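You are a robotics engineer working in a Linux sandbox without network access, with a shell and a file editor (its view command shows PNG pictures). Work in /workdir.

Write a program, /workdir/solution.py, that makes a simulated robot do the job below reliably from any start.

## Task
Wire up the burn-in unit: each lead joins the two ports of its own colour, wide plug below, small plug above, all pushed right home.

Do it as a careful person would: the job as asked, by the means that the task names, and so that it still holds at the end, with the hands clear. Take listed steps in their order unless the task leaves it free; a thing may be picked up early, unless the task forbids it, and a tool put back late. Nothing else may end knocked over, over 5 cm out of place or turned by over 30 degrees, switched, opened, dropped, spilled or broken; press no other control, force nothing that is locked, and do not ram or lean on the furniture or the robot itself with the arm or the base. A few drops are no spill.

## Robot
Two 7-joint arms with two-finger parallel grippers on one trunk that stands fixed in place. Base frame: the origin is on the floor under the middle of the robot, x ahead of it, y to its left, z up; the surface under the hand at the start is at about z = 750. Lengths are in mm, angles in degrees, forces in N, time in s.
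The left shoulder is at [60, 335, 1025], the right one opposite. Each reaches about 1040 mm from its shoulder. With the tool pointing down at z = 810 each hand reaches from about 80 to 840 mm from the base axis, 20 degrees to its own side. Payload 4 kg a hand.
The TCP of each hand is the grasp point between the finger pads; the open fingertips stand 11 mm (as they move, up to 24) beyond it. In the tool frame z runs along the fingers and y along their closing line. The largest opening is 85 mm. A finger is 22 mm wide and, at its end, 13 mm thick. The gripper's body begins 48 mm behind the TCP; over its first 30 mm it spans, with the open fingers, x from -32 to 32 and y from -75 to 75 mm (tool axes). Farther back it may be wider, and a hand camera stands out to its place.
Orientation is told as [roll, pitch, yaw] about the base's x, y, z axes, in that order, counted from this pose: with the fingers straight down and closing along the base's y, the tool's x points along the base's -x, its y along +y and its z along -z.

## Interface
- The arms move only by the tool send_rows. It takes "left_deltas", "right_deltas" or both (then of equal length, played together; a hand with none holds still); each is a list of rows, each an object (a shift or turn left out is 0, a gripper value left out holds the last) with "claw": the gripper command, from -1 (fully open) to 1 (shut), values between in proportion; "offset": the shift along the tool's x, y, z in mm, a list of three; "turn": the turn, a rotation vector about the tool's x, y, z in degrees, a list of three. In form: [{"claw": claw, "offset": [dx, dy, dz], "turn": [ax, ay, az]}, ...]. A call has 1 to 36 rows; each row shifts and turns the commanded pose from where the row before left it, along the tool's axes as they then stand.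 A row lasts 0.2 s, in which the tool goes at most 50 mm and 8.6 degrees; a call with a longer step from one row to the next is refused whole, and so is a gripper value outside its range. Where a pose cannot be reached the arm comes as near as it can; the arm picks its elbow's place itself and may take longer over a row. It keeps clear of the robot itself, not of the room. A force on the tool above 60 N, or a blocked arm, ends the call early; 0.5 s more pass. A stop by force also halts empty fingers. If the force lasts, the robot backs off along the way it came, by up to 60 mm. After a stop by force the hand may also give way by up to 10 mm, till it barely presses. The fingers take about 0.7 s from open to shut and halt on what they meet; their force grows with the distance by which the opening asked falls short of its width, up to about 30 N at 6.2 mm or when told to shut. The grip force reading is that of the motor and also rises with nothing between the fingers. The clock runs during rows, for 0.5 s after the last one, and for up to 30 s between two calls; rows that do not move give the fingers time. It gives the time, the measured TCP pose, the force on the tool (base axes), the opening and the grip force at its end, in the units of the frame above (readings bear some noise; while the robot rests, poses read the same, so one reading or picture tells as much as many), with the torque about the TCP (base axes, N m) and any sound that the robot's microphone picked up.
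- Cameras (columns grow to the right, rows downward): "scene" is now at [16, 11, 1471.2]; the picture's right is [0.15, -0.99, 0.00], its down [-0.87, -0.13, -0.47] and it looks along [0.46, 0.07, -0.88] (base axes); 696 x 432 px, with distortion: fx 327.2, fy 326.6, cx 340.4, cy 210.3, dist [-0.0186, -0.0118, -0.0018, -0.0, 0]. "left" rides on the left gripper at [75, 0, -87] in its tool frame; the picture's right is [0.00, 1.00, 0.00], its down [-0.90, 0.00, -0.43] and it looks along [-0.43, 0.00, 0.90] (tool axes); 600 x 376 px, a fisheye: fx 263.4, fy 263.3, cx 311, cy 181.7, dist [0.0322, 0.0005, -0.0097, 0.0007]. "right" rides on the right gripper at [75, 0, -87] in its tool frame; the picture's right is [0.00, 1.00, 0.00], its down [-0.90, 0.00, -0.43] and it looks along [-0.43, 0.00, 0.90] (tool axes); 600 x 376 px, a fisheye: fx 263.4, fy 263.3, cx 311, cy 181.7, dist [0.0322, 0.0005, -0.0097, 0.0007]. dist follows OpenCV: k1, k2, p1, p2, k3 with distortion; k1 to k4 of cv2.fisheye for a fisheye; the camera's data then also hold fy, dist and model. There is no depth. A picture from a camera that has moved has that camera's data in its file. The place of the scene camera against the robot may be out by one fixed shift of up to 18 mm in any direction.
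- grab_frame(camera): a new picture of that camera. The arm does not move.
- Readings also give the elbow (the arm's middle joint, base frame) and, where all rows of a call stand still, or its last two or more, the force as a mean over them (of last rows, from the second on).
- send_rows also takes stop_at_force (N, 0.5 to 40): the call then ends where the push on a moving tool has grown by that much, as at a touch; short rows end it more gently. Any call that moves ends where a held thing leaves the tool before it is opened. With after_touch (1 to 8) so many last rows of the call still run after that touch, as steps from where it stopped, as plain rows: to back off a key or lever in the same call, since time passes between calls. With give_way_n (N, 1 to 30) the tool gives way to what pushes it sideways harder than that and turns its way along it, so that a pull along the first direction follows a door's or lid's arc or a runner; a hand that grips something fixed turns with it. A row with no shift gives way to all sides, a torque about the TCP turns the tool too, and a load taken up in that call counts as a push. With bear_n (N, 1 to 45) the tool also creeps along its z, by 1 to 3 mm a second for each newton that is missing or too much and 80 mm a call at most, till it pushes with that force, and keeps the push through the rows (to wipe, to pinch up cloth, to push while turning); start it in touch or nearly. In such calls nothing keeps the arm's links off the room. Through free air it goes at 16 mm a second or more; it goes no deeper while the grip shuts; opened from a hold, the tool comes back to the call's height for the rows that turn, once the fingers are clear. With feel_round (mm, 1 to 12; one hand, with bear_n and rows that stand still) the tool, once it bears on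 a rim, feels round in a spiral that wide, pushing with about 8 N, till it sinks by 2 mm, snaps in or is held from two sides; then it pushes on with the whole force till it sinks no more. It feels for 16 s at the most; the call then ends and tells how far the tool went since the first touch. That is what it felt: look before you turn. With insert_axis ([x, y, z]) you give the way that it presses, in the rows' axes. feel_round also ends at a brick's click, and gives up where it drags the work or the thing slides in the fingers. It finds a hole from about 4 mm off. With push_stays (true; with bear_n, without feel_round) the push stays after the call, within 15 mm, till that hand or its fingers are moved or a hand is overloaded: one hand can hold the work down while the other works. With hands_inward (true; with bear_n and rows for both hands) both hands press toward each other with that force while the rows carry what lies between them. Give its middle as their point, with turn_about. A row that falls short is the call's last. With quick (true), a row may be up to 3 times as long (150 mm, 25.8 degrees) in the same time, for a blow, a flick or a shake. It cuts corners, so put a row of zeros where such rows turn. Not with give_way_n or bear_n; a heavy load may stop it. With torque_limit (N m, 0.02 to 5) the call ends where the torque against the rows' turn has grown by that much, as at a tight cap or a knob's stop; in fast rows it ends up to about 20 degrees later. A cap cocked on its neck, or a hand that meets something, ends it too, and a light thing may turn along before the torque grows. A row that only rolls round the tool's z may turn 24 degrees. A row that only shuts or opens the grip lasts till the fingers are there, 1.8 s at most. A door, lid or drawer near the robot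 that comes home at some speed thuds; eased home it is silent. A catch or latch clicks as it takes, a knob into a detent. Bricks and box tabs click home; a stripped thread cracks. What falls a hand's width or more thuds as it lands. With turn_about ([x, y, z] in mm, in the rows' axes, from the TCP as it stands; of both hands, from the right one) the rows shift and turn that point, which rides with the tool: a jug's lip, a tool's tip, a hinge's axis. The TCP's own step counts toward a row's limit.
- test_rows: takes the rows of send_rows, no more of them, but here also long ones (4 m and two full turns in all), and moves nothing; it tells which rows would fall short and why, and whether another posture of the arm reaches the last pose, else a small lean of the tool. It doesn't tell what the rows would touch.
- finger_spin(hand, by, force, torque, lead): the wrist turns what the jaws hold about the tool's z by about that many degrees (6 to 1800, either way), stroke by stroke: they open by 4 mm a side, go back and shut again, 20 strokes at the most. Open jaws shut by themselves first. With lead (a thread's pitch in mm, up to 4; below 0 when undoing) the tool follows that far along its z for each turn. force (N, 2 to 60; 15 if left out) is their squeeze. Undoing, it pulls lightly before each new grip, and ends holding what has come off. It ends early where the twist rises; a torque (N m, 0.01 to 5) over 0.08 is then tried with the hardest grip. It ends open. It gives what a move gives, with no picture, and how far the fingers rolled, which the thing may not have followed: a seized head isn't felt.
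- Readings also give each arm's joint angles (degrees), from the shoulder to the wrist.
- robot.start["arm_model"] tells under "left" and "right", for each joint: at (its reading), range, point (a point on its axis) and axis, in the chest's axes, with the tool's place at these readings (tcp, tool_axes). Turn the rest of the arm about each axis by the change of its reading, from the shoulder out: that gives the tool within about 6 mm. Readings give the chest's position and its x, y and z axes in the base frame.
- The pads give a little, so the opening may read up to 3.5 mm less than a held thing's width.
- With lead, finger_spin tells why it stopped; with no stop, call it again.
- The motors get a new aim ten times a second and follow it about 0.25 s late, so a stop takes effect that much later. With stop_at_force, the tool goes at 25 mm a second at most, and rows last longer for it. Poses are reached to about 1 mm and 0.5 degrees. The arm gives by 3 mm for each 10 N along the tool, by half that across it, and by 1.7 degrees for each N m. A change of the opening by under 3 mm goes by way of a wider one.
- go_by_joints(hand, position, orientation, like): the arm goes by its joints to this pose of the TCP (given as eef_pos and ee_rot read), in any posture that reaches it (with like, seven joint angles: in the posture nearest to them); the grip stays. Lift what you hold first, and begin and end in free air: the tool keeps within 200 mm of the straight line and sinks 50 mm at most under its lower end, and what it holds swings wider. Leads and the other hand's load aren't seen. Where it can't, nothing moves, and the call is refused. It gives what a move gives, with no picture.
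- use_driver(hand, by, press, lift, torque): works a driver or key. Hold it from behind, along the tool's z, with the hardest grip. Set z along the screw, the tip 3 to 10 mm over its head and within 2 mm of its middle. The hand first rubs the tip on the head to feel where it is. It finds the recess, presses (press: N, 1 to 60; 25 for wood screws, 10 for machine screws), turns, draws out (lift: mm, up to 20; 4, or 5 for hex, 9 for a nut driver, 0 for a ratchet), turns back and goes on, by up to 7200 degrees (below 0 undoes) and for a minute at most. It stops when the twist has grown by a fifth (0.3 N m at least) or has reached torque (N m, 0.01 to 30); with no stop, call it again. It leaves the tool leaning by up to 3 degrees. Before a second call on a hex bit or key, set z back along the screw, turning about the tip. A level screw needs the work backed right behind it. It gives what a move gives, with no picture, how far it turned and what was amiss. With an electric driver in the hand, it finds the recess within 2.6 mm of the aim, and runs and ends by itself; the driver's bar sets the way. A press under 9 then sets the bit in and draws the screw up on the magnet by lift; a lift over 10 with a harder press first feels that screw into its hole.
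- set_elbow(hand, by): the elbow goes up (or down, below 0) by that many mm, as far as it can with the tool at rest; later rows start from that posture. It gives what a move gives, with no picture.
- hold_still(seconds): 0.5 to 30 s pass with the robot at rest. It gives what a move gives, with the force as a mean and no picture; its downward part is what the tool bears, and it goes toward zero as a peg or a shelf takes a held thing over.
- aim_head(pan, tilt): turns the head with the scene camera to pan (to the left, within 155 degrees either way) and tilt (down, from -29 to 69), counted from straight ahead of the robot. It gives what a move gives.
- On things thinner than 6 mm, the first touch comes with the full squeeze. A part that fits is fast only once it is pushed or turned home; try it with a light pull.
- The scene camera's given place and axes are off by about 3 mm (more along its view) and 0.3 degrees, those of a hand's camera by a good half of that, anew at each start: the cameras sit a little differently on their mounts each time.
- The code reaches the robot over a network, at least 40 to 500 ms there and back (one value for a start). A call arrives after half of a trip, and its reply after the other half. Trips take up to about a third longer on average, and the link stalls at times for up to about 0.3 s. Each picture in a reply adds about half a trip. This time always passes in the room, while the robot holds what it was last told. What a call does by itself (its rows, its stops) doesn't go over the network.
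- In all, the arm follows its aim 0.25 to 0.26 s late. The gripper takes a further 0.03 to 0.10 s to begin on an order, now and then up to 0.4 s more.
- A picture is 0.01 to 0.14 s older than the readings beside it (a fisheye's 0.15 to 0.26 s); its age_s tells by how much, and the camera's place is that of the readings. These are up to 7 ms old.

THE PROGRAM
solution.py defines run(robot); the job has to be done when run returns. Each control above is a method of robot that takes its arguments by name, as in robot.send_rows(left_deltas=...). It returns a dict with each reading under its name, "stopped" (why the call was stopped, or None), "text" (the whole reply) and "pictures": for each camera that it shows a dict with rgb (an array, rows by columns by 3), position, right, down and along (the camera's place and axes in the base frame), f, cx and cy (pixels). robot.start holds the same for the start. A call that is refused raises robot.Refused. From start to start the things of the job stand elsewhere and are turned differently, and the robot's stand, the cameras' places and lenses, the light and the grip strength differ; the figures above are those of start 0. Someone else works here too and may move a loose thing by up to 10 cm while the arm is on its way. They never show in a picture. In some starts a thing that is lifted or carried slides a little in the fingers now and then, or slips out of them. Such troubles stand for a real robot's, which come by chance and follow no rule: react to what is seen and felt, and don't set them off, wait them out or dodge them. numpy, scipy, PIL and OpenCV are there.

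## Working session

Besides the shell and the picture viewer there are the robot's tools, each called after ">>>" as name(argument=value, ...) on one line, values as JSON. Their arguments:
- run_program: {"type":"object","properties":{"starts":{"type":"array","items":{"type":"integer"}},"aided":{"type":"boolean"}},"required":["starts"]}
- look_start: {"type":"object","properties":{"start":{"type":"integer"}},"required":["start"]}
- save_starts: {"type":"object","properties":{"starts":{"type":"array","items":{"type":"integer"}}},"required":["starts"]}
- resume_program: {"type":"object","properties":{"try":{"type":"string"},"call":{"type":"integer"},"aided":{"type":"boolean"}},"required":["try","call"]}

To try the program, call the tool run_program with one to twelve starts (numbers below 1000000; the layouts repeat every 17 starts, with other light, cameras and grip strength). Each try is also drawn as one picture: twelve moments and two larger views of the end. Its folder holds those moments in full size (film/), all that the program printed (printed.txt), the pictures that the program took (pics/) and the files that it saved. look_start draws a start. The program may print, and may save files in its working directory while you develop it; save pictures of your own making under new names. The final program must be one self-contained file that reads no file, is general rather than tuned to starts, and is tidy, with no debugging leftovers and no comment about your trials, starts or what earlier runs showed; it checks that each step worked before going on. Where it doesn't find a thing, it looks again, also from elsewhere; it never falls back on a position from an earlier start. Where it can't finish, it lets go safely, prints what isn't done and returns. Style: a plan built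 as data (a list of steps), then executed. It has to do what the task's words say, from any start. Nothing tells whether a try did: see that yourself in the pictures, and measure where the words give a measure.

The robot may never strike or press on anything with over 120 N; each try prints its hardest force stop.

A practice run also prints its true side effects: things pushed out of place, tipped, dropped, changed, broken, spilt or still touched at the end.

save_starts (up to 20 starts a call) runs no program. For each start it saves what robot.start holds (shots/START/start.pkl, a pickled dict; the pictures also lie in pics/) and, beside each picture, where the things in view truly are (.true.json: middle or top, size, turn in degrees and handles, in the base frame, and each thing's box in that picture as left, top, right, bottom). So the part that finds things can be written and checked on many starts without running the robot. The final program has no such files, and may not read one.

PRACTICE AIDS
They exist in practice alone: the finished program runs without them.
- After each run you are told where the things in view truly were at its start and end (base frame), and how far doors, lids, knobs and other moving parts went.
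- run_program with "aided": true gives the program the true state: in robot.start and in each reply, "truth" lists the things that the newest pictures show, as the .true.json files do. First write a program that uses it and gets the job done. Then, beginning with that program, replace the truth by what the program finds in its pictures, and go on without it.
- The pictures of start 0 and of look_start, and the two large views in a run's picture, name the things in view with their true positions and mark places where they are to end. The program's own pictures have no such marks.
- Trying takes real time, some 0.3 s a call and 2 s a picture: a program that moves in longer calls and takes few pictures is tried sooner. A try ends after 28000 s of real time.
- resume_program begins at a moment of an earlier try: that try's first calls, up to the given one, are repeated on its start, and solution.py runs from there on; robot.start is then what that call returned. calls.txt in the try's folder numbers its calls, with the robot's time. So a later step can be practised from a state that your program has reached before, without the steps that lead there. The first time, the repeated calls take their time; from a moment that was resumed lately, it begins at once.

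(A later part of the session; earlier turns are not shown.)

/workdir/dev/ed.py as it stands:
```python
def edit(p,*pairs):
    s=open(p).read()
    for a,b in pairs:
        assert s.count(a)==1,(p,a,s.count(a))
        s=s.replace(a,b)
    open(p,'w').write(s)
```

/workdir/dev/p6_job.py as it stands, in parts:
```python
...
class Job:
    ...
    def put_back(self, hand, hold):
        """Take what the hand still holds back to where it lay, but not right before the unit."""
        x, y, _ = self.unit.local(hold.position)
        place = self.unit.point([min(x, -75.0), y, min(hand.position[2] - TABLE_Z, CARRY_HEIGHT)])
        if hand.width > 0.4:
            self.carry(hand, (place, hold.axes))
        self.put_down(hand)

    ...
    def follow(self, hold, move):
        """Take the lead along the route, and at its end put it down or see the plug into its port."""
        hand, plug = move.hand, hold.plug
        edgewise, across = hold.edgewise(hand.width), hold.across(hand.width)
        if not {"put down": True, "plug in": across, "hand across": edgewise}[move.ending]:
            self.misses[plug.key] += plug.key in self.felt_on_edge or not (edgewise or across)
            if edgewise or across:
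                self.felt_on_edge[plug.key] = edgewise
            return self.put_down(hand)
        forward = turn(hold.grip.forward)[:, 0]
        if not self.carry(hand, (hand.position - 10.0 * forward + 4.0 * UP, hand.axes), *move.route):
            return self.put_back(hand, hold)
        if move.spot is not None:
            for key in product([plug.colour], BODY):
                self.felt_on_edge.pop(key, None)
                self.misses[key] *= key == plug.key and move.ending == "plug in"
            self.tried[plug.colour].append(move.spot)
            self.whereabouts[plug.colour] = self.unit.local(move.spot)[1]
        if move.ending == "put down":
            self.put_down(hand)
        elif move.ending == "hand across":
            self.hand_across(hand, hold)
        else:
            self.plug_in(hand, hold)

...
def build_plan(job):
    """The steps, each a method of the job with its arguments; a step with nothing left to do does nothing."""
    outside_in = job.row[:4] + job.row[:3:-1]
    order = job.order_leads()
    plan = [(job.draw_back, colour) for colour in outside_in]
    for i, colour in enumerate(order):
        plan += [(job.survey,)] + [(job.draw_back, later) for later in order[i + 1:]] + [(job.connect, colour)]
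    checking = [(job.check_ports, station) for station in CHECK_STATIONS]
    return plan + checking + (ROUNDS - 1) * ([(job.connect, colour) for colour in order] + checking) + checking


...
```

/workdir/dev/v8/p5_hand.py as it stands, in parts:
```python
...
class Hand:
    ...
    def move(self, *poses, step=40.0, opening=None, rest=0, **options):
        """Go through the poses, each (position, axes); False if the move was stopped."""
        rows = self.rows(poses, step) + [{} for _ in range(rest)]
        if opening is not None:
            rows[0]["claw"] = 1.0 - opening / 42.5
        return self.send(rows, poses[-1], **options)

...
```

```bash
cd /workdir && cut -c1-150 runs/034_start101/log.txt | head -80
```

```text
[33 82s] unit True (539.6,-59.5,750.0) 0.06 wrbyobpgrywbbgop
[47 109s] order ['green', 'purple', 'orange', 'blue', 'yellow', 'black', 'white', 'red'] row ['green', 'blue', 'yellow', 'purple', 'orange', 'white', 
[64 142s] ex1 blu w (-45,-168,4) y-15 p0 r0 | r drag b140 c0.0 ok w2.8
[85 175s] ex2 yel s (-52,-76,5) y20 p2 r7 | r drag b42 c0.1 ok w2.6
[87 180s]     ! r []    (-173,-144,32) (-1,0,0)
[107 209s] ex3 pur s (-145,-165,3) y-24 p0 r0 | r drag b138 c0.1 ok w2.2
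[131 250s] ex4 red w (-27,345,4) y-15 p0 r0 | l drag b116 c0.1 ok w2.3
[154 287s] ex5 bla s (-66,243,10) y-16 p-4 r3 | l drag b138 c0.0 ok w2.3
[172 317s]     ! l []    (-180,202,27) (-0,1,2)
[173 318s]     ! l []    (-180,202,27) (-0,0,2)
[174 320s] ex6 whi w (-50,161,4) y-18 p0 r0 | l drag b140 c0.7 ok w2.2
[213 398s] ex7 yel s (-125,-156,6) y-14 p9 r4 | r drag b34 c0.0 ok w1.9
[215 402s]     ! r []    (-201,-144,31) (1,0,1)
[248 461s] ex8 gre w (-51,-277,4) y7 p-0 r0 | r lay b4 c0.0 >(-210,-315) h60 C0.7 ok w15.9
[274 525s] ex9 gre s (-191,-343,3) y-95 p0 r0 | r plug b4 c0.0 ok w12.8
[311 613s] ex10 ora w (-49,52,4) y-22 p0 r0 | r drag b140 c0.0 ok w2.6
[326 647s] FORCED purple
[348 689s] ex0 pur w (-184,-112,2) y100 p-0 r0 sc0.00 | r LIFT b28 c0.3 >(-120,-270) h90 C2.5 ok w2.8
[359 749s]     SHAKE OUT purple True
[399 826s] ex12 pur w (-120,129,8) y89 p6 r-0 | r lay b4 z4 c0.1 >(-210,-300) h60 C0.5 ok w16.6
[400 828s]     ! r []  the held thing left the tool; the commanded pose is now the (-120,115,60) (-0,0,-0)
[400 828s]     SNAG (-120,115,60) (-0,0,-0) w0.2
[434 897s] ex13 pur w (-119,116,5) y91 p8 r2 | r lay b4 z2 c0.0 >(-195,-300) h60 C0.3 ok w15.8
[464 1003s] ex14 pur s (-206,-317,5) y-91 p3 r-3 | r plug b4 c0.0 ok w12.4
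[501 1090s] ex15 ora w (-167,72,4) y-1 p0 r0 | r lay b9 c0.2 >(-180,-300) h90 C0.5 ok w16.0
[532 1198s] ex16 ora s (-174,-292,3) y-84 p0 r0 | r plug b4 sl-18 c0.5 ok w12.3
[570 1283s] ex17 blu w (-171,-184,4) y-10 p0 r0 | r lay b13 sl-18 c1.4 >(-210,-285) h70 C1.5 ok w16.0
[598 1376s] ex18 blu s (-226,-293,3) y-115 p0 r0 | r plug b4 c0.3 ok w12.6
[637 1464s] ex20 yel w (-273,-400,4) y180 p-0 r0 NO MOVE 0 
[657 1506s] ex22 yel s (-153,-170,5) y-36 p5 r3 | r lay b4 c0.1 >(-195,-15) h60 C1.2 ok w12.6
[689 1605s] ex23 yel w (-213,-40,6) y-131 p1 r-1 | l plug b4 c0.7 ok w16.1
[714 1663s] FORCED black
[728 1691s] ex0 bla w (-148,234,2) y0 p-0 r0 sc0.00 | l LIFT b28 c0.0 >(-195,60) h-90 C2.2 ok w2.8
[739 1748s]     SHAKE OUT black True
[779 1829s] ex25 bla w (-196,-337,4) y-93 p0 r0 | r lay b4 c0.0 >(-210,-135) h60 C0.0 ok w16.1
[811 1925s] ex26 bla s (-189,-164,3) y-88 p0 r0 | r plug b4 c0.0 ok w12.4
[849 2011s] ex27 whi w (-49,161,4) y-18 p0 r0 | l lay b4 sl18 c0.8 >(-210,15) h60 C0.8 ok w15.9
[850 2019s]     ! l []    (-60,165,181) (3,0,-3)
[850 2019s]     SNAG (-60,165,181) (3,0,-3) w15.9
[885 2090s] ex28 whi w (-71,162,4) y-23 p0 r0 | l lay b4 c0.4 >(-210,30) h60 C0.4 ok w16.1
[886 2098s]     ! l []    (-79,167,187) (3,0,-2)
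[886 2098s]     SNAG (-79,167,187) (3,0,-2) w16.1
[926 2183s] ex29 whi w (-71,162,4) y-29 p0 r0 | r lay b4 sl36 c0.9 >(-195,15) h70 C0.9 ok w15.9
[927 2191s]     ! r ['heard: pop']  (-79,167,192) (1,-0,-1)
[954 2278s] ex30 whi s (-190,-3,5) y-99 p5 r-1 | r plug b4 c0.0 ok w12.5
[998 2373s] ex31 red w (-173,349,4) y2 p-0 r0 | r lay b9 c0.2 >(-225,-45) h70 C0.3 ok w16.1
[1031 2490s] ex32 red s (-206,-27,3) y-103 p0 r0 | l plug b4 c0.3 ok w13.0
[1047 2537s] seats pur-w(0.0) gre-w(-0.2) ora-s(0.0) pur-s(0.5)
[1051 2542s] seats ora-w(0.0) blu-w(0.8) blu-s(0.2) gre-s(-0.2)
[1058 2559s] seats bla-w(-0.2) yel-w(0.8) whi-s(-1.5) bla-s(0.0)
[1063 2565s] seats whi-w(0.5) red-w(0.0) red-s(0.2) yel-s(inf)
[1070 2578s]     PRESS AGAIN yellow small inf False w0.3
[1074 2582s] seats whi-w(0.0) red-w(-0.2) red-s(0.0) yel-s(inf)
[1093 2619s] ex33 yel s (-40,118,8) y-9 p-2 r83 sc0.62 NO MOVE 0 1.7
[1107 2650s] ex33 yel s (-40,118,8) y-9 p-2 r83 sc0.62 | r STRETCH b66 c0.4 >(-210,285) h130 C1.5 ok w2.5
[1131 2708s] ex34 yel s (-179,255,7) y138 p7 r-3 | l plug b4 c0.3 ok w7.0
[1153 2750s] ex35 yel s (-175,256,9) y136 p3 r-90 | l HANDOVER b-14 c0.6 ok w6.6
[1176 2811s] seats pur-w(0.0) gre-w(0.0) ora-s(0.0) pur-s(0.5)
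[1180 2815s] seats ora-w(0.0) blu-w(0.5) blu-s(0.5) gre-s(0.0)
[1187 2833s] seats bla-w(-0.2) yel-w(0.8) whi-s(-1.0) bla-s(0.0)
[1191 2838s] seats whi-w(0.2) red-w(-0.2) red-s(0.2) yel-s(-1.2)
```

```bash
cd /workdir && cat > /tmp/e.py <<'E'
import sys; sys.path.insert(0,'dev')
from ed import edit
edit('dev/p6_job.py',
("""*move.route):
            return self.put_back(hand, hold)
""","""*move.route):
            if hand.width > 0.4:
                self.snags[plug.colour].append(hold.position)
            return self.put_back(hand, hold)
"""),
("""        plan += [(job.survey,)] + [(job.draw_back, later) for later in order[i + 1:]] + [(job.connect, colour)]
""","""        plan += [(job.survey,)] + [(job.draw_back, waiting) for waiting in order[i:]] + [(job.connect, colour)]
"""))
E
python3 /tmp/e.py && dev/build.sh p9_debug.py && cat dev/t_smoke.py | head -40 && timeout 500 python3 dev/t_smoke.py 2>&1 | tail -20
```

```text
import sys,glob,pickle,time,os; sys.path.insert(0,'.'); sys.path.insert(0,'dev')
import numpy as np
import solution as S
from solution import *
os.chdir('/tmp')
run='/workdir/runs/020_start52'
class FakeRobot:
    class Refused(Exception): pass
    def __init__(s):
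        s.pos={'left':np.array([340.,490,1040]),'right':np.array([340.,-490,1040])}; s.ax={k:tool_pose(0) for k in s.pos}; s.w={k:85. for k in s.pos}; s.start=s.reply(); s.held=16.
    def reply(s,text=''):
        r=dict(stopped=None,text=text,clock=0)
        for k in s.pos:
            r[k+'_eef_pos']=s.pos[k]; r[k+'_ee_rot']=Rotation.from_matrix(s.ax[k]@TOOL_DOWN).as_euler('xyz',degrees=True); r[k+'_width']=s.w[k]; r[k+'_force']=np.zeros(3)
        return r
    def send_rows(s,**k):
        for n in s.pos:
            for row in k.get(n+'_deltas',[]):
                s.pos[n]=s.pos[n]+s.ax[n]@np.array(row.get('offset',[0,0,0])); s.ax[n]=s.ax[n]@Rotation.from_rotvec(row.get('turn',[0,0,0]),degrees=True).as_matrix()
                if 'claw' in row: s.w[n]=max((1-row['claw'])*42.5,s.held)
        return s.reply('heard: snap' if k.get('stop_at_force')==PUSH else '')
    def test_rows(s,**k): return dict(text='every row is in reach')
    def go_by_joints(s,hand,position,orientation,like): s.pos[hand]=np.array(position); s.ax[hand]=tool_pose(orientation[2]); return s.reply()
S._M=open('/tmp/m.txt','w')
R=FakeRobot(); j=Job(R)
lines=[l.split() for l in open(run+'/surveys.txt')]
L=lines[2][1:]
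V=[]
for f in L:
    p,fix,o,yaw=pickle.load(open(run+'/sv%04d_0.pkl'%int(f),'rb')); V.append(View(p,fix)); V[-1].file=f
d=pickle.load(open(run+'/ex09.pkl','rb'))
j.unit=Unit(*d['unit']); S._S['job']=j
V.sort(key=lambda v:j.unit.local(v.centre)[1])
j.view_from=lambda st: V[STATIONS.index(st)]
t=time.time(); j.survey_leads(); print(j.row,time.time()-t)
views=[View(*v) for v in d['views']]
j.look=lambda hand,place,offsets: views
print(d['colour'],[ (p['kind'],p['centre']) for p in d['plugs']])
c=d['colour']
j.guesses=lambda colour,kind=None: iter([Plug(**{k:v for k,v in d['plugs'][0].items() if k!='ex'})])
       [ 0.        ,  0.        , -1.        ]])), (array([448.73817302,  57.48239451, 788.5       ]), array([[ 0.17646841, -0.9843063 ,  0.        ],
       [-0.9843063 , -0.17646841,  0.        ],
       [ 0.        ,  0.        , -1.        ]]))], spot=array([450.14992031,  49.60794408, 750.        ]), ending='put down')
True
92
[0 0s] NOT FOUND green wide
[0 0s] ex2 gre s (-115,57,3) y98 p-0 r0 | r lay b4 c0.0 >(-195,-300) h60 C1.1 ok w16.0
[0 0s] NOT FOUND green wide
[0 0s] ex2 gre s (-115,57,3) y98 p-0 r0 | r lay b4 c0.0 >(-195,-300) h60 C1.1 ok w16.0
[0 0s]     UNPLUG green wide True back in w16.0
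[0 0s] ex3 gre s (-115,57,3) y98 p-0 r0 | l drag b138 c0.0 ok w16.0
[0 0s] ex5 gre s (-115,57,3) y98 p-0 r0 | r plug b4 sl-6 c0.3 ok w12.3
[0 0s] order ['green', 'purple', 'orange', 'blue', 'yellow', 'black', 'white', 'red'] row ['green', 'blue', 'purple', 'yellow', 'orange', 'white', 'black', 'red']
[0 0s] NOT FOUND green wide
[0 0s] ex2 gre s (-115,57,3) y98 p-0 r0 | r lay b4 c0.0 >(-195,-300) h60 C1.1 ok w16.0
[0 0s]     UNPLUG green wide True back in w16.0
[0 0s] ex3 gre s (-115,57,3) y98 p-0 r0 | l drag b138 c0.0 ok w16.0
[0 0s] ex5 gre s (-115,57,3) y98 p-0 r0 | r plug b4 sl-6 c0.3 ok w12.3
[0 0s] order ['green', 'purple', 'orange', 'blue', 'yellow', 'black', 'white', 'red'] row ['green', 'blue', 'purple', 'yellow', 'orange', 'white', 'black', 'red']
```

>>> run_program(starts=[2052,2069,2054,2071,2056,2073,2044,2061,2042,2043,2045,2055])

```text
start 2052: the program ran to its end; ended at 1848 s after 931 calls; force stops 0; side effects: none; picture: runs/036_start2052/film.png
truly, at the start (base frame, mm): red test lead middle [300.0, 234.0, 752.0]; red wide plug middle [410.0, 261.0, 754.0], turned -86.0 degrees; red small plug middle [413.0, 221.0, 753.0], turned -86.0 degrees; black test lead middle [379.0, 285.0, 753.0]; black wide plug middle [492.0, 278.0, 754.0], turned -106.0 degrees; black small plug middle [481.0, 240.0, 753.0], turned -106.0 degrees; white test lead middle [313.0, 132.0, 752.0]; white wide plug middle [415.0, 182.0, 754.0], turned -74.0 degrees; white small plug middle [426.0, 144.0, 753.0], turned -74.0 degrees; orange test lead middle [375.0, 53.0, 752.0]; orange wide plug middle [479.0, 98.0, 754.0], turned -77.0 degrees; orange small plug middle [488.0, 59.0, 753.0], turned -77.0 degrees; yellow test lead middle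 [366.0, -18.0, 752.0]; yellow wide plug middle [477.0, 3.0, 754.0], turned -89.0 degrees; yellow small plug middle [478.0, -37.0, 753.0], turned -89.0 degrees; purple test lead middle [377.0, -134.0, 752.0]
truly, at the end (base frame, mm): red test lead middle [477.0, 286.0, 790.0]; red wide plug middle [533.0, 215.0, 782.0], turned -90.0 degrees; red small plug middle [588.0, 285.0, 842.0], turned -90.0 degrees; black test lead middle [463.0, 84.0, 785.0]; black wide plug middle [533.0, 145.0, 782.0], turned -90.0 degrees; black small plug middle [588.0, 75.0, 842.0], turned -90.0 degrees; white test lead middle [465.0, 193.0, 784.0]; white wide plug middle [532.0, 285.0, 782.0], turned -90.0 degrees; white small plug middle [588.0, 145.0, 842.0], turned -90.0 degrees; orange test lead middle [466.0, -87.0, 784.0]; orange wide plug middle [533.0, 5.0, 782.0], turned -90.0 degrees; orange small plug middle [588.0, -135.0, 842.0], turned -90.0 degrees; yellow test lead middle [487.0, 161.0, 785.0]; yellow wide plug middle [533.0, 75.0, 782.0], turned -90.0 degrees; yellow small plug middle [588.0, 215.0, 842.0], turned -90.0 degrees; purple test lead middle [485.0, -141.0, 796.0]
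All leads are plugged in.

start 2069: the program ran to its end; ended at 2177 s after 915 calls; force stops 0; side effects: none; picture: runs/036_start2069/film.png
truly, at the start (base frame, mm): red test lead middle [300.0, 234.0, 752.0]; red wide plug middle [410.0, 261.0, 754.0], turned -86.0 degrees; red small plug middle [413.0, 221.0, 753.0], turned -86.0 degrees; black test lead middle [379.0, 285.0, 753.0]; black wide plug middle [492.0, 278.0, 754.0], turned -106.0 degrees; black small plug middle [481.0, 240.0, 753.0], turned -106.0 degrees; white test lead middle [313.0, 132.0, 752.0]; white wide plug middle [415.0, 182.0, 754.0], turned -74.0 degrees; white small plug middle [426.0, 144.0, 753.0], turned -74.0 degrees; orange test lead middle [375.0, 53.0, 752.0]; orange wide plug middle [479.0, 98.0, 754.0], turned -77.0 degrees; orange small plug middle [488.0, 59.0, 753.0], turned -77.0 degrees; yellow test lead middle [366.0, -18.0, 752.0]; yellow wide plug middle [477.0, 3.0, 754.0], turned -89.0 degrees; yellow small plug middle [478.0, -37.0, 753.0], turned -89.0 degrees; purple test lead middle [377.0, -134.0, 752.0]
truly, at the end (base frame, mm): red test lead middle [477.0, 285.0, 790.0]; red wide plug middle [533.0, 215.0, 782.0], turned -90.0 degrees; red small plug middle [588.0, 285.0, 842.0], turned -90.0 degrees; black test lead middle [464.0, 82.0, 786.0]; black wide plug middle [532.0, 145.0, 782.0], turned -90.0 degrees; black small plug middle [588.0, 75.0, 842.0], turned -90.0 degrees; white test lead middle [465.0, 193.0, 784.0]; white wide plug middle [533.0, 285.0, 782.0], turned -90.0 degrees; white small plug middle [588.0, 145.0, 842.0], turned -90.0 degrees; orange test lead middle [468.0, -91.0, 784.0]; orange wide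 plug middle [533.0, 5.0, 782.0], turned -90.0 degrees; orange small plug middle [588.0, -135.0, 842.0], turned -90.0 degrees; yellow test lead middle [490.0, 161.0, 784.0]; yellow wide plug middle [533.0, 75.0, 782.0], turned -90.0 degrees; yellow small plug middle [588.0, 215.0, 842.0], turned -90.0 degrees; purple test lead middle [477.0, -147.0, 798.0]
All leads are plugged in.

start 2054: the program ran to its end; ended at 2380 s after 1096 calls; force stops 0; side effects: none; picture: runs/036_start2054/film.png
truly, at the start (base frame, mm): red test lead middle [278.0, 171.0, 752.0]; red wide plug middle [387.0, 201.0, 754.0], turned -85.0 degrees; red small plug middle [391.0, 161.0, 753.0], turned -85.0 degrees; black test lead middle [202.0, -11.0, 750.0]; black wide plug middle [312.0, 18.0, 754.0], turned -85.0 degrees; black small plug middle [315.0, -22.0, 753.0], turned -85.0 degrees; white test lead middle [336.0, 34.0, 753.0]; white wide plug middle [449.0, 36.0, 754.0], turned -101.0 degrees; white small plug middle [441.0, -4.0, 753.0], turned -101.0 degrees; orange test lead middle [319.0, -81.0, 754.0]; orange wide plug middle [426.0, -44.0, 754.0], turned -88.0 degrees; orange small plug middle [433.0, -80.0, 753.0], turned -81.0 degrees; yellow test lead middle [328.0, -111.0, 753.0]; yellow wide plug middle [438.0, -142.0, 754.0], turned -112.0 degrees; yellow small plug middle [419.0, -177.0, 753.0], turned -116.0 degrees; purple test lead middle [293.0, -280.0, 752.0]
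truly, at the end (base frame, mm): red test lead middle [426.0, 136.0, 792.0]; red wide plug middle [483.0, 65.0, 782.0], turned -90.0 degrees; red small plug middle [538.0, 136.0, 842.0], turned -90.0 degrees; black test lead middle [432.0, -48.0, 778.0]; black wide plug middle [482.0, -5.0, 781.0], turned -90.0 degrees; black small plug middle [538.0, -75.0, 842.0], turned -90.0 degrees; white test lead middle [414.0, 46.0, 784.0]; white wide plug middle [482.0, 135.0, 782.0], turned -90.0 degrees; white small plug middle [538.0, -4.0, 842.0], turned -90.0 degrees; orange test lead middle [450.0, -198.0, 780.0]; orange wide plug middle [483.0, -145.0, 782.0], turned -90.0 degrees; orange small plug middle [538.0, -285.0, 842.0], turned -90.0 degrees; yellow test lead middle [425.0, 11.0, 778.0]; yellow wide plug middle [483.0, -75.0, 782.0], turned 90.0 degrees; yellow small plug middle [538.0, 66.0, 842.0], turned 90.0 degrees; purple test lead middle [422.0, -309.0, 796.0]
All leads are plugged in.

start 2071: the program ran to its end; ended at 4200 s after 1823 calls; force stops 0; side effects: burn orange lead is still touched; picture: runs/036_start2071/film.png
truly, at the start (base frame, mm): red test lead middle [278.0, 171.0, 752.0]; red wide plug middle [387.0, 201.0, 754.0], turned -85.0 degrees; red small plug middle [391.0, 161.0, 753.0], turned -85.0 degrees; black test lead middle [202.0, -11.0, 750.0]; black wide plug middle [312.0, 18.0, 754.0], turned -85.0 degrees; black small plug middle [315.0, -22.0, 753.0], turned -85.0 degrees; white test lead middle [336.0, 34.0, 753.0]; white wide plug middle [449.0, 36.0, 754.0], turned -101.0 degrees; white small plug middle [441.0, -4.0, 753.0], turned -101.0 degrees; orange test lead middle [319.0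, -81.0, 754.0]; orange wide plug middle [426.0, -44.0, 754.0], turned -88.0 degrees; orange small plug middle [433.0, -80.0, 753.0], turned -81.0 degrees; yellow test lead middle [328.0, -111.0, 753.0]; yellow wide plug middle [438.0, -142.0, 754.0], turned -112.0 degrees; yellow small plug middle [419.0, -177.0, 753.0], turned -116.0 degrees; purple test lead middle [293.0, -280.0, 752.0]
truly, at the end (base frame, mm): red test lead middle [423.0, 115.0, 789.0]; red wide plug middle [483.0, 65.0, 782.0], turned 90.0 degrees; red small plug middle [538.0, 135.0, 842.0], turned 90.0 degrees; black test lead middle [445.0, -14.0, 835.0]; black wide plug middle [482.0, -5.0, 783.0], turned 91.0 degrees; black small plug middle [536.0, -73.0, 843.0], turned -102.0 degrees; white test lead middle [417.0, 49.0, 797.0]; white wide plug middle [482.0, 135.0, 782.0], turned -90.0 degrees; white small plug middle [536.0, -4.0, 843.0], turned -96.0 degrees; orange test lead middle [384.0, -19.0, 800.0]; orange wide plug middle [369.0, -123.0, 758.0], turned 91.0 degrees; orange small plug middle [445.0, 19.0, 825.0], turned -125.0 degrees; yellow test lead middle [453.0, 6.0, 835.0]; yellow wide plug middle [482.0, -75.0, 782.0], turned -90.0 degrees; yellow small plug middle [537.0, 64.0, 842.0], turned -84.0 degrees; purple test lead middle [423.0, -312.0, 789.0]
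time limit; seated 14

start 2056: the program ran to its end; ended at 2223 s after 1096 calls; force stops 0; side effects: none; picture: runs/036_start2056/film.png
truly, at the start (base frame, mm): red test lead middle [405.0, 295.0, 752.0]; red wide plug middle [518.0, 285.0, 754.0], turned -105.0 degrees; red small plug middle [507.0, 246.0, 753.0], turned -105.0 degrees; black test lead middle [367.0, 192.0, 752.0]; black wide plug middle [480.0, 181.0, 754.0], turned -106.0 degrees; black small plug middle [470.0, 143.0, 753.0], turned -106.0 degrees; white test lead middle [383.0, 117.0, 752.0]; white wide plug middle [495.0, 100.0, 754.0], turned -109.0 degrees; white small plug middle [482.0, 62.0, 753.0], turned -109.0 degrees; orange test lead middle [385.0, 14.0, 752.0]; orange wide plug middle [496.0, -9.0, 754.0], turned -112.0 degrees; orange small plug middle [481.0, -46.0, 753.0], turned -112.0 degrees; yellow test lead middle [378.0, -120.0, 752.0]; yellow wide plug middle [479.0, -96.0, 754.0], turned -70.0 degrees; yellow small plug middle [493.0, -134.0, 753.0], turned -70.0 degrees; purple test lead middle [321.0, -160.0, 752.0]
truly, at the end (base frame, mm): red test lead middle [475.0, 185.0, 792.0]; red wide plug middle [532.0, 115.0, 782.0], turned -90.0 degrees; red small plug middle [588.0, 185.0, 842.0], turned -90.0 degrees; black test lead middle [464.0, -17.0, 784.0]; black wide plug middle [532.0, 45.0, 782.0], turned -90.0 degrees; black small plug middle [588.0, -24.0, 842.0], turned -90.0 degrees; white test lead middle [465.0, 94.0, 784.0]; white wide plug middle [532.0, 185.0, 782.0], turned -90.0 degrees; white small plug middle [588.0, 46.0, 842.0], turned -90.0 degrees; orange test lead middle [465.0, -184.0, 783.0]; orange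 wide plug middle [533.0, -95.0, 782.0], turned -90.0 degrees; orange small plug middle [588.0, -235.0, 842.0], turned -90.0 degrees; yellow test lead middle [483.0, 59.0, 783.0]; yellow wide plug middle [533.0, -25.0, 782.0], turned -90.0 degrees; yellow small plug middle [588.0, 115.0, 842.0], turned -89.0 degrees; purple test lead middle [475.0, -309.0, 793.0]
All leads are plugged in.

start 2073: the program ran to its end; ended at 2078 s after 1013 calls; force stops 0; side effects: none; picture: runs/036_start2073/film.png
truly, at the start (base frame, mm): red test lead middle [405.0, 295.0, 752.0]; red wide plug middle [518.0, 285.0, 754.0], turned -105.0 degrees; red small plug middle [507.0, 246.0, 753.0], turned -105.0 degrees; black test lead middle [367.0, 192.0, 752.0]; black wide plug middle [480.0, 181.0, 754.0], turned -106.0 degrees; black small plug middle [470.0, 143.0, 753.0], turned -106.0 degrees; white test lead middle [383.0, 117.0, 752.0]; white wide plug middle [495.0, 100.0, 754.0], turned -109.0 degrees; white small plug middle [482.0, 62.0, 753.0], turned -109.0 degrees; orange test lead middle [385.0, 14.0, 752.0]; orange wide plug middle [496.0, -9.0, 754.0], turned -112.0 degrees; orange small plug middle [481.0, -46.0, 753.0], turned -112.0 degrees; yellow test lead middle [378.0, -120.0, 752.0]; yellow wide plug middle [479.0, -96.0, 754.0], turned -70.0 degrees; yellow small plug middle [493.0, -134.0, 753.0], turned -70.0 degrees; purple test lead middle [321.0, -160.0, 752.0]
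truly, at the end (base frame, mm): red test lead middle [476.0, 185.0, 791.0]; red wide plug middle [532.0, 115.0, 782.0], turned -90.0 degrees; red small plug middle [588.0, 185.0, 842.0], turned -90.0 degrees; black test lead middle [465.0, -19.0, 784.0]; black wide plug middle [532.0, 45.0, 782.0], turned -90.0 degrees; black small plug middle [588.0, -25.0, 842.0], turned -90.0 degrees; white test lead middle [465.0, 93.0, 784.0]; white wide plug middle [532.0, 185.0, 782.0], turned -90.0 degrees; white small plug middle [588.0, 46.0, 842.0], turned -90.0 degrees; orange test lead middle [486.0, -195.0, 789.0]; orange wide plug middle [533.0, -95.0, 782.0], turned 90.0 degrees; orange small plug middle [588.0, -235.0, 842.0], turned 90.0 degrees; yellow test lead middle [483.0, 58.0, 785.0]; yellow wide plug middle [532.0, -25.0, 782.0], turned -90.0 degrees; yellow small plug middle [588.0, 116.0, 842.0], turned -90.0 degrees; purple test lead middle [474.0, -256.0, 791.0]
All leads are plugged in.

start 2044: the program ran to its end; ended at 2774 s after 1282 calls; force stops 0; side effects: none; picture: runs/036_start2044/film.png
truly, at the start (base frame, mm): red test lead middle [455.0, 218.0, 752.0]; red wide plug middle [559.0, 263.0, 754.0], turned -77.0 degrees; red small plug middle [568.0, 224.0, 753.0], turned -77.0 degrees; black test lead middle [401.0, 92.0, 752.0]; black wide plug middle [497.0, 153.0, 754.0], turned -68.0 degrees; black small plug middle [512.0, 116.0, 753.0], turned -68.0 degrees; white test lead middle [479.0, 112.0, 755.0]; white wide plug middle [590.0, 99.0, 754.0], turned -107.0 degrees; white small plug middle [579.0, 60.0, 753.0], turned -107.0 degrees; orange test lead middle [436.0, -56.0, 753.0]; orange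 wide plug middle [535.0, 5.0, 754.0], turned -66.0 degrees; orange small plug middle [543.0, -31.0, 753.0], turned -69.0 degrees; yellow test lead middle [463.0, -111.0, 753.0]; yellow wide plug middle [575.0, -96.0, 754.0], turned -89.0 degrees; yellow small plug middle [575.0, -136.0, 753.0], turned -92.0 degrees; purple test lead middle [431.0, -221.0, 752.0]
truly, at the end (base frame, mm): red test lead middle [578.0, 186.0, 789.0]; red wide plug middle [633.0, 115.0, 782.0], turned -90.0 degrees; red small plug middle [688.0, 185.0, 842.0], turned -90.0 degrees; black test lead middle [561.0, -16.0, 796.0]; black wide plug middle [632.0, 45.0, 782.0], turned -91.0 degrees; black small plug middle [688.0, -25.0, 842.0], turned -90.0 degrees; white test lead middle [596.0, 91.0, 785.0]; white wide plug middle [632.0, 185.0, 782.0], turned 90.0 degrees; white small plug middle [688.0, 45.0, 842.0], turned 90.0 degrees; orange test lead middle [565.0, -185.0, 786.0]; orange wide plug middle [633.0, -95.0, 782.0], turned -90.0 degrees; orange small plug middle [688.0, -235.0, 842.0], turned -90.0 degrees; yellow test lead middle [586.0, 49.0, 793.0]; yellow wide plug middle [632.0, -25.0, 782.0], turned -90.0 degrees; yellow small plug middle [688.0, 115.0, 842.0], turned -90.0 degrees; purple test lead middle [575.0, -262.0, 788.0]
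All leads are plugged in.

start 2061: the program ran to its end; ended at 1904 s after 931 calls; force stops 0; side effects: none; picture: runs/036_start2061/film.png
truly, at the start (base frame, mm): red test lead middle [455.0, 218.0, 752.0]; red wide plug middle [559.0, 263.0, 754.0], turned -77.0 degrees; red small plug middle [568.0, 224.0, 753.0], turned -77.0 degrees; black test lead middle [401.0, 92.0, 752.0]; black wide plug middle [497.0, 153.0, 754.0], turned -68.0 degrees; black small plug middle [512.0, 116.0, 753.0], turned -68.0 degrees; white test lead middle [479.0, 112.0, 755.0]; white wide plug middle [590.0, 99.0, 754.0], turned -107.0 degrees; white small plug middle [579.0, 61.0, 753.0], turned -107.0 degrees; orange test lead middle [436.0, -56.0, 753.0]; orange wide plug middle [535.0, 5.0, 754.0], turned -66.0 degrees; orange small plug middle [543.0, -31.0, 753.0], turned -69.0 degrees; yellow test lead middle [464.0, -111.0, 753.0]; yellow wide plug middle [575.0, -96.0, 754.0], turned -89.0 degrees; yellow small plug middle [575.0, -136.0, 753.0], turned -92.0 degrees; purple test lead middle [431.0, -221.0, 752.0]
truly, at the end (base frame, mm): red test lead middle [577.0, 185.0, 790.0]; red wide plug middle [632.0, 115.0, 782.0], turned -90.0 degrees; red small plug middle [688.0, 185.0, 842.0], turned -90.0 degrees; black test lead middle [565.0, -19.0, 785.0]; black wide plug middle [633.0, 45.0, 782.0], turned -90.0 degrees; black small plug middle [688.0, -24.0, 842.0], turned -90.0 degrees; white test lead middle [564.0, 96.0, 784.0]; white wide plug middle [632.0, 185.0, 782.0], turned -90.0 degrees; white small plug middle [688.0, 45.0, 842.0], turned -90.0 degrees; orange test lead middle [566.0, -185.0, 784.0]; orange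 wide plug middle [632.0, -95.0, 782.0], turned -90.0 degrees; orange small plug middle [688.0, -234.0, 842.0], turned -90.0 degrees; yellow test lead middle [588.0, 66.0, 782.0]; yellow wide plug middle [633.0, -25.0, 782.0], turned -90.0 degrees; yellow small plug middle [688.0, 115.0, 842.0], turned -90.0 degrees; purple test lead middle [596.0, -250.0, 788.0]
All leads are plugged in.

start 2042: the program ran to its end; ended at 2256 s after 1108 calls; force stops 0; side effects: none; picture: runs/036_start2042/film.png
truly, at the start (base frame, mm): red test lead middle [369.0, 194.0, 752.0]; red wide plug middle [458.0, 262.0, 754.0], turned -63.0 degrees; red small plug middle [479.0, 228.0, 753.0], turned -63.0 degrees; black test lead middle [350.0, 164.0, 753.0]; black wide plug middle [463.0, 182.0, 754.0], turned -89.0 degrees; black small plug middle [462.0, 142.0, 753.0], turned -91.0 degrees; white test lead middle [380.0, 95.0, 752.0]; white wide plug middle [489.0, 85.0, 754.0], turned -108.0 degrees; white small plug middle [486.0, 44.0, 753.0], turned -109.0 degrees; orange test lead middle [341.0, -14.0, 752.0]; orange wide plug middle [453.0, -2.0, 754.0], turned -94.0 degrees; orange small plug middle [451.0, -42.0, 753.0], turned -94.0 degrees; yellow test lead middle [335.0, -91.0, 752.0]; yellow wide plug middle [448.0, -79.0, 754.0], turned -94.0 degrees; yellow small plug middle [445.0, -119.0, 753.0], turned -94.0 degrees; purple test lead middle [377.0, -215.0, 752.0]
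truly, at the end (base frame, mm): red test lead middle [474.0, 186.0, 785.0]; red wide plug middle [532.0, 115.0, 782.0], turned 90.0 degrees; red small plug middle [588.0, 185.0, 842.0], turned -90.0 degrees; black test lead middle [464.0, -18.0, 785.0]; black wide plug middle [532.0, 45.0, 782.0], turned -90.0 degrees; black small plug middle [588.0, -24.0, 842.0], turned -90.0 degrees; white test lead middle [465.0, 94.0, 784.0]; white wide plug middle [532.0, 185.0, 782.0], turned -90.0 degrees; white small plug middle [588.0, 46.0, 842.0], turned -90.0 degrees; orange test lead middle [464.0, -186.0, 788.0]; orange wide plug middle [533.0, -95.0, 782.0], turned -90.0 degrees; orange small plug middle [588.0, -235.0, 842.0], turned -90.0 degrees; yellow test lead middle [492.0, 62.0, 783.0]; yellow wide plug middle [533.0, -25.0, 782.0], turned -90.0 degrees; yellow small plug middle [588.0, 116.0, 842.0], turned -90.0 degrees; purple test lead middle [477.0, -250.0, 791.0]
All leads are plugged in.

start 2043: the program ran to its end; ended at 2201 s after 957 calls; force stops 0; side effects: none; picture: runs/036_start2043/film.png
truly, at the start (base frame, mm): red test lead middle [361.0, 395.0, 752.0]; red wide plug middle [472.0, 417.0, 754.0], turned -89.0 degrees; red small plug middle [473.0, 377.0, 753.0], turned -89.0 degrees; black test lead middle [425.0, 352.0, 752.0]; black wide plug middle [541.0, 354.0, 754.0], turned -122.0 degrees; black small plug middle [520.0, 320.0, 753.0], turned -122.0 degrees; white test lead middle [388.0, 237.0, 752.0]; white wide plug middle [498.0, 264.0, 754.0], turned -86.0 degrees; white small plug middle [501.0, 224.0, 753.0], turned -86.0 degrees; orange test lead middle [372.0, 123.0, 752.0]; orange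 wide plug middle [485.0, 132.0, 754.0], turned -96.0 degrees; orange small plug middle [481.0, 92.0, 753.0], turned -96.0 degrees; yellow test lead middle [444.0, 52.0, 752.0]; yellow wide plug middle [541.0, 111.0, 754.0], turned -70.0 degrees; yellow small plug middle [554.0, 74.0, 753.0], turned -70.0 degrees; purple test lead middle [380.0, -76.0, 752.0]
truly, at the end (base frame, mm): red test lead middle [524.0, 334.0, 793.0]; red wide plug middle [582.0, 265.0, 782.0], turned -90.0 degrees; red small plug middle [638.0, 335.0, 842.0], turned -90.0 degrees; black test lead middle [528.0, 108.0, 786.0]; black wide plug middle [583.0, 195.0, 782.0], turned -90.0 degrees; black small plug middle [638.0, 125.0, 842.0], turned -90.0 degrees; white test lead middle [515.0, 244.0, 785.0]; white wide plug middle [582.0, 335.0, 782.0], turned -90.0 degrees; white small plug middle [638.0, 195.0, 842.0], turned -90.0 degrees; orange test lead middle [515.0, -36.0, 785.0]; orange wide plug middle [582.0, 55.0, 782.0], turned -90.0 degrees; orange small plug middle [638.0, -85.0, 842.0], turned -90.0 degrees; yellow test lead middle [544.0, 212.0, 782.0]; yellow wide plug middle [582.0, 125.0, 782.0], turned -90.0 degrees; yellow small plug middle [638.0, 265.0, 842.0], turned -90.0 degrees; purple test lead middle [528.0, -98.0, 790.0]
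All leads are plugged in.

start 2045: the program ran to its end; ended at 2469 s after 1193 calls; force stops 0; side effects: none; picture: runs/036_start2045/film.png
truly, at the start (base frame, mm): red test lead middle [392.0, 367.0, 752.0]; red wide plug middle [505.0, 373.0, 754.0], turned -97.0 degrees; red small plug middle [500.0, 333.0, 753.0], turned -97.0 degrees; black test lead middle [334.0, 287.0, 752.0]; black wide plug middle [447.0, 281.0, 754.0], turned -103.0 degrees; black small plug middle [438.0, 242.0, 753.0], turned -103.0 degrees; white test lead middle [326.0, 170.0, 753.0]; white wide plug middle [423.0, 219.0, 754.0], turned 125.0 degrees; white small plug middle [436.0, 158.0, 755.0], turned 79.0 degrees; orange test lead middle [379.0, 125.0, 752.0]; orange wide plug middle [491.0, 144.0, 754.0], turned -90.0 degrees; orange small plug middle [489.0, 104.0, 753.0], turned -90.0 degrees; yellow test lead middle [367.0, -21.0, 754.0]; yellow wide plug middle [476.0, 9.0, 754.0], turned -90.0 degrees; yellow small plug middle [480.0, -33.0, 754.0], turned -83.0 degrees; purple test lead middle [397.0, -25.0, 753.0]
truly, at the end (base frame, mm): red test lead middle [471.0, 283.0, 798.0]; red wide plug middle [532.0, 215.0, 782.0], turned -90.0 degrees; red small plug middle [588.0, 285.0, 842.0], turned -90.0 degrees; black test lead middle [465.0, 80.0, 784.0]; black wide plug middle [532.0, 145.0, 782.0], turned -90.0 degrees; black small plug middle [588.0, 76.0, 842.0], turned -90.0 degrees; white test lead middle [477.0, 196.0, 791.0]; white wide plug middle [532.0, 285.0, 782.0], turned 90.0 degrees; white small plug middle [588.0, 145.0, 842.0], turned -90.0 degrees; orange test lead middle [464.0, -80.0, 785.0]; orange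 wide plug middle [532.0, 5.0, 782.0], turned -90.0 degrees; orange small plug middle [588.0, -134.0, 842.0], turned -90.0 degrees; yellow test lead middle [534.0, 108.0, 819.0]; yellow wide plug middle [532.0, 75.0, 782.0], turned 91.0 degrees; yellow small plug middle [587.0, 213.0, 842.0], turned -81.0 degrees; purple test lead middle [522.0, -82.0, 817.0]
All leads are plugged in.

start 2055: the program ran to its end; ended at 1796 s after 893 calls; force stops 0; side effects: none; picture: runs/036_start2055/film.png
truly, at the start (base frame, mm): red test lead middle [374.0, 323.0, 752.0]; red wide plug middle [484.0, 348.0, 754.0], turned -87.0 degrees; red small plug middle [487.0, 308.0, 753.0], turned -87.0 degrees; black test lead middle [369.0, 243.0, 752.0]; black wide plug middle [478.0, 213.0, 754.0], turned -116.0 degrees; black small plug middle [461.0, 177.0, 753.0], turned -116.0 degrees; white test lead middle [352.0, 106.0, 752.0]; white wide plug middle [463.0, 129.0, 754.0], turned -89.0 degrees; white small plug middle [464.0, 89.0, 753.0], turned -89.0 degrees; orange test lead middle [321.0, -27.0, 752.0]; orange wide plug middle [432.0, -9.0, 754.0], turned -91.0 degrees; orange small plug middle [432.0, -49.0, 753.0], turned -91.0 degrees; yellow test lead middle [386.0, -94.0, 752.0]; yellow wide plug middle [489.0, -47.0, 754.0], turned -75.0 degrees; yellow small plug middle [499.0, -85.0, 753.0], turned -75.0 degrees; purple test lead middle [352.0, -156.0, 752.0]
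truly, at the end (base frame, mm): red test lead middle [477.0, 196.0, 792.0]; red wide plug middle [532.0, 165.0, 782.0], turned -90.0 degrees; red small plug middle [588.0, 235.0, 842.0], turned -90.0 degrees; black test lead middle [466.0, 30.0, 785.0]; black wide plug middle [532.0, 95.0, 782.0], turned -90.0 degrees; black small plug middle [588.0, 26.0, 842.0], turned -90.0 degrees; white test lead middle [465.0, 145.0, 784.0]; white wide plug middle [532.0, 235.0, 782.0], turned -90.0 degrees; white small plug middle [588.0, 95.0, 842.0], turned -90.0 degrees; orange test lead middle [466.0, -137.0, 784.0]; orange wide plug middle [533.0, -45.0, 782.0], turned -90.0 degrees; orange small plug middle [588.0, -185.0, 842.0], turned -90.0 degrees; yellow test lead middle [487.0, 116.0, 783.0]; yellow wide plug middle [532.0, 25.0, 782.0], turned -90.0 degrees; yellow small plug middle [588.0, 165.0, 842.0], turned -90.0 degrees; purple test lead middle [482.0, -193.0, 792.0]
All leads are plugged in.
```

```bash
cd /workdir; cut -c1-160 runs/036_start2071/log.txt
```

```text
[33 85s] unit True (489.7,-110.3,750.0) -0.17 wrbyobpgrywbbgop
[47 111s] order ['green', 'purple', 'orange', 'blue', 'yellow', 'black', 'white', 'red'] row ['green', 'blue', 'purple', 'yellow', 'orange', 'black', 'white', '
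[63 141s] ex1 gre w (-22,-328,4) y-8 p0 r0 | r drag b140 c0.0 ok w2.2
[83 173s] ex2 blu s (-56,-238,3) y7 p-0 r0 | r drag b138 c0.0 ok w1.4
[110 227s] ex3 pur s (-88,-156,3) y18 p-0 r0 | r drag b154 z3 c0.8 ok w1.5
[134 265s] ex4 yel w (-58,-30,4) y-22 p0 r0 | r drag b132 c0.2 ok w2.1
[157 304s] ex5 red s (-104,269,7) y5 p2 r5 | l drag b138 c0.0 ok w1.0
[184 357s] ex6 whi w (-46,146,4) y-11 p0 r0 | l drag b140 c0.0 ok w1.5
[207 400s] ex7 bla s (-179,87,3) y4 p-0 r0 | r drag b98 c0.0 ok w2.4
[230 436s] ex8 ora s (-116,13,6) y21 p3 r9 | r drag b154 c0.9 ok w2.2
[268 507s] ex9 yel w (-133,-15,4) y-12 p0 r0 | r drag b60 c0.1 ok w1.9
[291 552s]     ! l []    (-260,179,27) (0,0,2)
[292 554s]     ! l []    (-260,179,27) (0,2,2)
[293 555s] ex10 whi s (-120,127,6) y-31 p1 r0 | l drag b154 c0.7 ok w1.6
[326 609s] ex11 gre w (-180,-298,4) y-11 p0 r0 | r lay b4 c0.0 >(-90,45) h-80 C0.0 ok w16.1
[349 673s] ex12 gre s (-129,32,3) y112 p-0 r0 | r plug b4 c0.3 ok w12.3
[384 752s] ex13 pur w (-155,-125,4) y-2 p0 r0 | r lay b4 c0.0 >(-90,105) h-80 C0.0 ok w15.7
[413 848s] ex14 pur s (-117,117,3) y102 p-0 r0 | r plug b4 c0.3 ok w12.3
[456 938s] ex17 orange (-269,14,5) nothing
[488 997s] ex18 orange (-231,22,5) nothing
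[488 997s] NOT FOUND orange small
[494 1010s]     ! r []    (-169,39,31) (-3,-1,7)
[497 1015s] ex15 ora w (-175,37,6) y12 p2 r4 | r lay b4 sl24 z4 c1.9 >(-105,240) h-80 C1.9 FAIL w-1.0
[535 1085s] ex19 ora w (-175,37,4) y12 p-0 r0 | r lay b4 sl36 c1.8 >(-90,225) h-80 C1.8 ok w16.1
[574 1200s] ex21 orange (-44,178,5) nothing
[580 1207s] ex22 ora s (-107,152,7) y-160 p23 r-2 NO MOVE 12 1.7
[589 1225s] ex22 ora s (-107,152,7) y-160 p23 r-2 | r STRETCH b50 z17 c0.8 >(-90,270) h100 C1.7 FAIL w0.0
[626 1312s] ex23 ora s (-59,171,3) y18 p7 r89 | l HANDOVER b-14 sl-18 c1.1 ok w4.1
[655 1369s] ex24 ora s (-60,172,4) y22 p7 r88 NO MOVE 2 1.7
[661 1384s] ex24 ora s (-60,172,4) y22 p7 r88 | r STRETCH b4 z2 c0.8 >(-75,270) h100 C1.0 ok w3.1
[679 1427s] ex25 ora s (-94,210,8) y-118 p4 r-83 NO MOVE 1 1.7
[699 1474s] ex25 ora s (-94,210,8) y-118 p4 r-83 | l STRETCH b50 c0.9 >(-75,285) h100 C1.9 ok w2.7
[702 1484s]     ! l []    (-66,234,32) (-0,-2,4)
[728 1537s] ex26 orange (-26,-6,5) nothing
[734 1545s] ex27 ora s (-45,228,11) y104 p6 r-4 sc0.62 NO MOVE 0 1.7
[734 1545s] ex27 ora s (-45,228,11) y104 p6 r-4 sc0.62 NO MOVE 0 4.0
[741 1563s]     ! r ['heard: pop']  (-41,-36,52) (0,-0,-0)
[756 1635s]     UNPLUG orange wide True back in w16.1
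[778 1675s] ex28 ora s (-215,-180,12) y51 p9 r-0 NO MOVE 12 1.7
[788 1701s] ex28 ora s (-215,-180,12) y51 p9 r-0 | l STRETCH b42 z20 c0.3 >(-165,-315) h-111 C1.4 ok w2.4
[791 1717s]     ! l []    (-153,-276,40) (-0,-0,1)
[805 1742s] ex29 ora s (-146,-247,9) y69 p-6 r-7 sc0.58 NO MOVE 6 1.7
[824 1783s]     ! r []    (-137,-267,36) (-0,0,2)
[825 1784s]     ! r []    (-138,-267,37) (0,-0,1)
[826 1786s] ex29 ora s (-146,-247,9) y69 p-6 r-7 sc0.58 | r STRETCH b50 z10 c0.1 >(-75,-345) h-100 C1.5 ok w2.4
[829 1800s]     ! r []    (-66,-296,33) (0,1,1)
[856 1846s] ex30 ora s (-91,-277,9) y95 p12 r-3 NO MOVE 12 1.7
[862 1862s] ex30 ora s (-91,-277,9) y95 p12 r-3 | r STRETCH b-14 z4 c0.7 >(-165,-315) h-120 C1.7 ok w14.6
[863 1868s]     ! r []    (-125,-284,53) (1,2,0)
[863 1868s]     SNAG (-125,-284,53) (1,2,0) w14.6
[892 1922s] ex31 ora s (-97,-249,19) y-56 p5 r-85 NO MOVE 1 1.7
[900 1939s] ex31 ora s (-97,-249,19) y-56 p5 r-85 | r STRETCH b34 z16 c0.0 >(-75,270) h100 C1.9 ok w1.6
[901 1944s]     ! r []    (-112,-219,123) (-0,0,-1)
[901 1944s]     SNAG (-112,-219,123) (-0,0,-1) w1.6
[930 1998s] ex32 ora s (-93,-277,9) y97 p5 r-3 NO MOVE 6 1.7
[938 2017s] ex32 ora s (-93,-277,9) y97 p5 r-3 | r STRETCH b-14 z7 c3.1 >(-165,-315) h-120 C3.6 ok w1.6
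[939 2025s]     ! r ['heard: pop']  (-163,-310,55) (0,-0,-0)
[941 2029s]     ! r []    (-173,-327,27) (-0,-1,4)
[968 2078s] ex33 ora s (-58,-145,11) y35 p12 r5 NO MOVE 12 1.7
[975 2094s] ex33 ora s (-58,-145,11) y35 p12 r5 | r STRETCH b26 z11 c0.3 >(-120,-330) h-110 C1.3 ok w2.1
[1014 2179s] ex34 ora s (-118,-330,9) y-134 p4 r-4 | r plug b4 sl-18 z7 c0.8 FAIL w0.0
[1048 2252s] ex35 blu w (-205,-154,4) y2 p-0 r0 | l lay b4 z4 c0.2 >(-90,180) h-80 C0.2 ok w16.1
[1081 2366s] ex36 blu s (-111,170,3) y90 p-0 r0 | r plug b4 c0.0 ok w12.5
[1113 2439s] ex37 yel w (-271,-401,7) y180 p4 r3 NO MOVE 0 
[1131 2482s] ex39 yel s (-151,-403,7) y-79 p3 r12 | r lay b4 sl-24 c1.1 >(-150,-60) h70 C2.1 ok w14.1
[1143 2545s]     ! r []    (32,182,109) (2,-0,-1)
[1143 2545s]     push (-1.2,0.7,0.1)  w 14.1 (2,-0,-1) 
[1144 2549s]     FEEL (531.5,72.6,860.5) heard: snap w 14.1 (-9,-1,1) 
[1144 2549s]     PUSH ok roll -20 w 14.1
[1161 2579s] ex40 yel w (-99,47,7) y-118 p2 r4 | r plug b4 z4 c1.1 ok w16.0
[1208 2679s] ex42 bla s (-174,116,3) y-3 p0 r0 | r lay b4 c0.0 >(-210,-150) h70 C1.1 ok w12.5
[1238 2786s] ex43 bla w (-236,-159,4) y-118 p0 r0 | l plug b4 c0.3 ok w16.2
[1282 2889s] ex44 whi w (-164,210,4) y-18 p0 r0 | r lay b4 sl6 c0.3 >(-195,-0) h60 C0.3 ok w15.9
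[1309 2980s] ex45 whi s (-202,-23,3) y-119 p0 r0 | r plug b4 c0.5 ok w12.5
[1350 3076s] ex46 red w (-162,315,4) y-10 p0 r0 | r lay b4 sl18 c0.6 >(-195,-45) h60 C0.6 ok w16.0
[1380 3177s] ex47 red s (-200,-49,8) y-119 p5 r89 | r HANDOVER b-14 c0.5 ok w6.7
[1397 3233s]     ! l []    (26,239,107) (0,-0,-0)
[1397 3233s]     push (0.4,0.0,0.3)  w 12.6 (0,-0,-0) 
[1398 3251s]     FEEL (519.3,129.6,862.6)  w 12.6 (-8,-1,1) unstopped
[1400 3255s]     PUSH FAILED roll 20 w 12.6
[1403 3261s]     ! l []    (27,250,106) (0,-0,0)
[1403 3261s]     push (1.2,0.1,-0.7)  w 12.6 (0,-0,0) 
[1404 3278s]     FEEL (519.9,143.6,866.0)  w 12.6 (-8,0,1) unstopped
[1406 3281s]     PUSH FAILED roll -20 w 12.6
[1424 3329s] ex48 red (-207,-54,5) nothing
[1446 3367s] ex49 red (-46,182,5) nothing
[1452 3374s] ex50 red (-125,134,5) nothing
[1476 3422s] NOT FOUND red small
[1487 3448s]     ! r ['heard: pop']  (-41,175,51) (-0,-0,0)
[1489 3458s]     ! r []  the held thing left the tool; the commanded pose is now the (-46,209,201) (1,-1,-3)
[1489 3458s]     SNAG (-46,209,201) (1,-1,-3) w15.5
[1494 3474s]     UNPLUG red wide True left out w16.3
[1546 3572s] ex54 red s (-188,31,5) y-67 p4 r6 | l lay b4 c0.0 >(-210,60) h60 C1.0 ok w13.3
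[1578 3676s] ex55 red w (-207,66,8) y-141 p7 r-3 | l plug b4 z2 c0.3 ok w7.8
[1602 3730s] ex56 red w (-203,64,10) y-139 p6 r-90 | l HANDOVER b-14 sl12 c0.9 ok w4.5
[1627 3786s] ex57 red w (-193,70,10) y-137 p5 r-90 | l HANDOVER b-14 c0.5 ok w8.2
[1650 3852s] seats pur-w(0.2) gre-w(0.0) ora-s(inf) pur-s(-0.2)
[1654 3857s] seats ora-w(inf) blu-w(0.5) blu-s(0.5) gre-s(0.2)
[1662 3873s]     PRESS AGAIN orange wide inf False w0.1
[1666 3878s] seats ora-w(inf) blu-w(0.8) blu-s(0.8) gre-s(0.5)
[1671 3883s] seats bla-w(1.0) yel-w(3.0) whi-s(0.5) bla-s(0.8)
[1676 3897s]     ! r []    (-20,35,53) (-2,0,1)
[1680 3902s]     PRESS AGAIN yellow wide 3.0 True w15.8
[1684 3906s] seats bla-w(1.2) yel-w(1.2) whi-s(0.5) bla-s(0.8)
[1691 3923s] seats whi-w(0.0) red-w(0.5) red-s(0.0) yel-s(-0.5)
[1718 3976s] ex58 ora w (-117,-14,6) y178 p1 r0 | r lay b4 c0.3 >(-210,195) h-60 C0.3 ok w16.1
[1722 4006s]     ! r []    (-178,228,412) (2,-3,-4)
[1722 4006s]     SNAG (-178,228,412) (2,-3,-4) w16.1
[1766 4100s] ex61 orange (-1,88,5) nothing
[1772 4107s] ex62 orange (-9,150,5) nothing
[1778 4114s] ex63 orange (-83,147,5) nothing
[1798 4152s] ex64 orange (-81,71,5) nothing
[1823 4200s] ex65 ora s (-98,6,-2) y-63 p-3 r85 | r LIFT b34 c0.0 >(-180,-15) h90 C2.2 ok w2.4
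```

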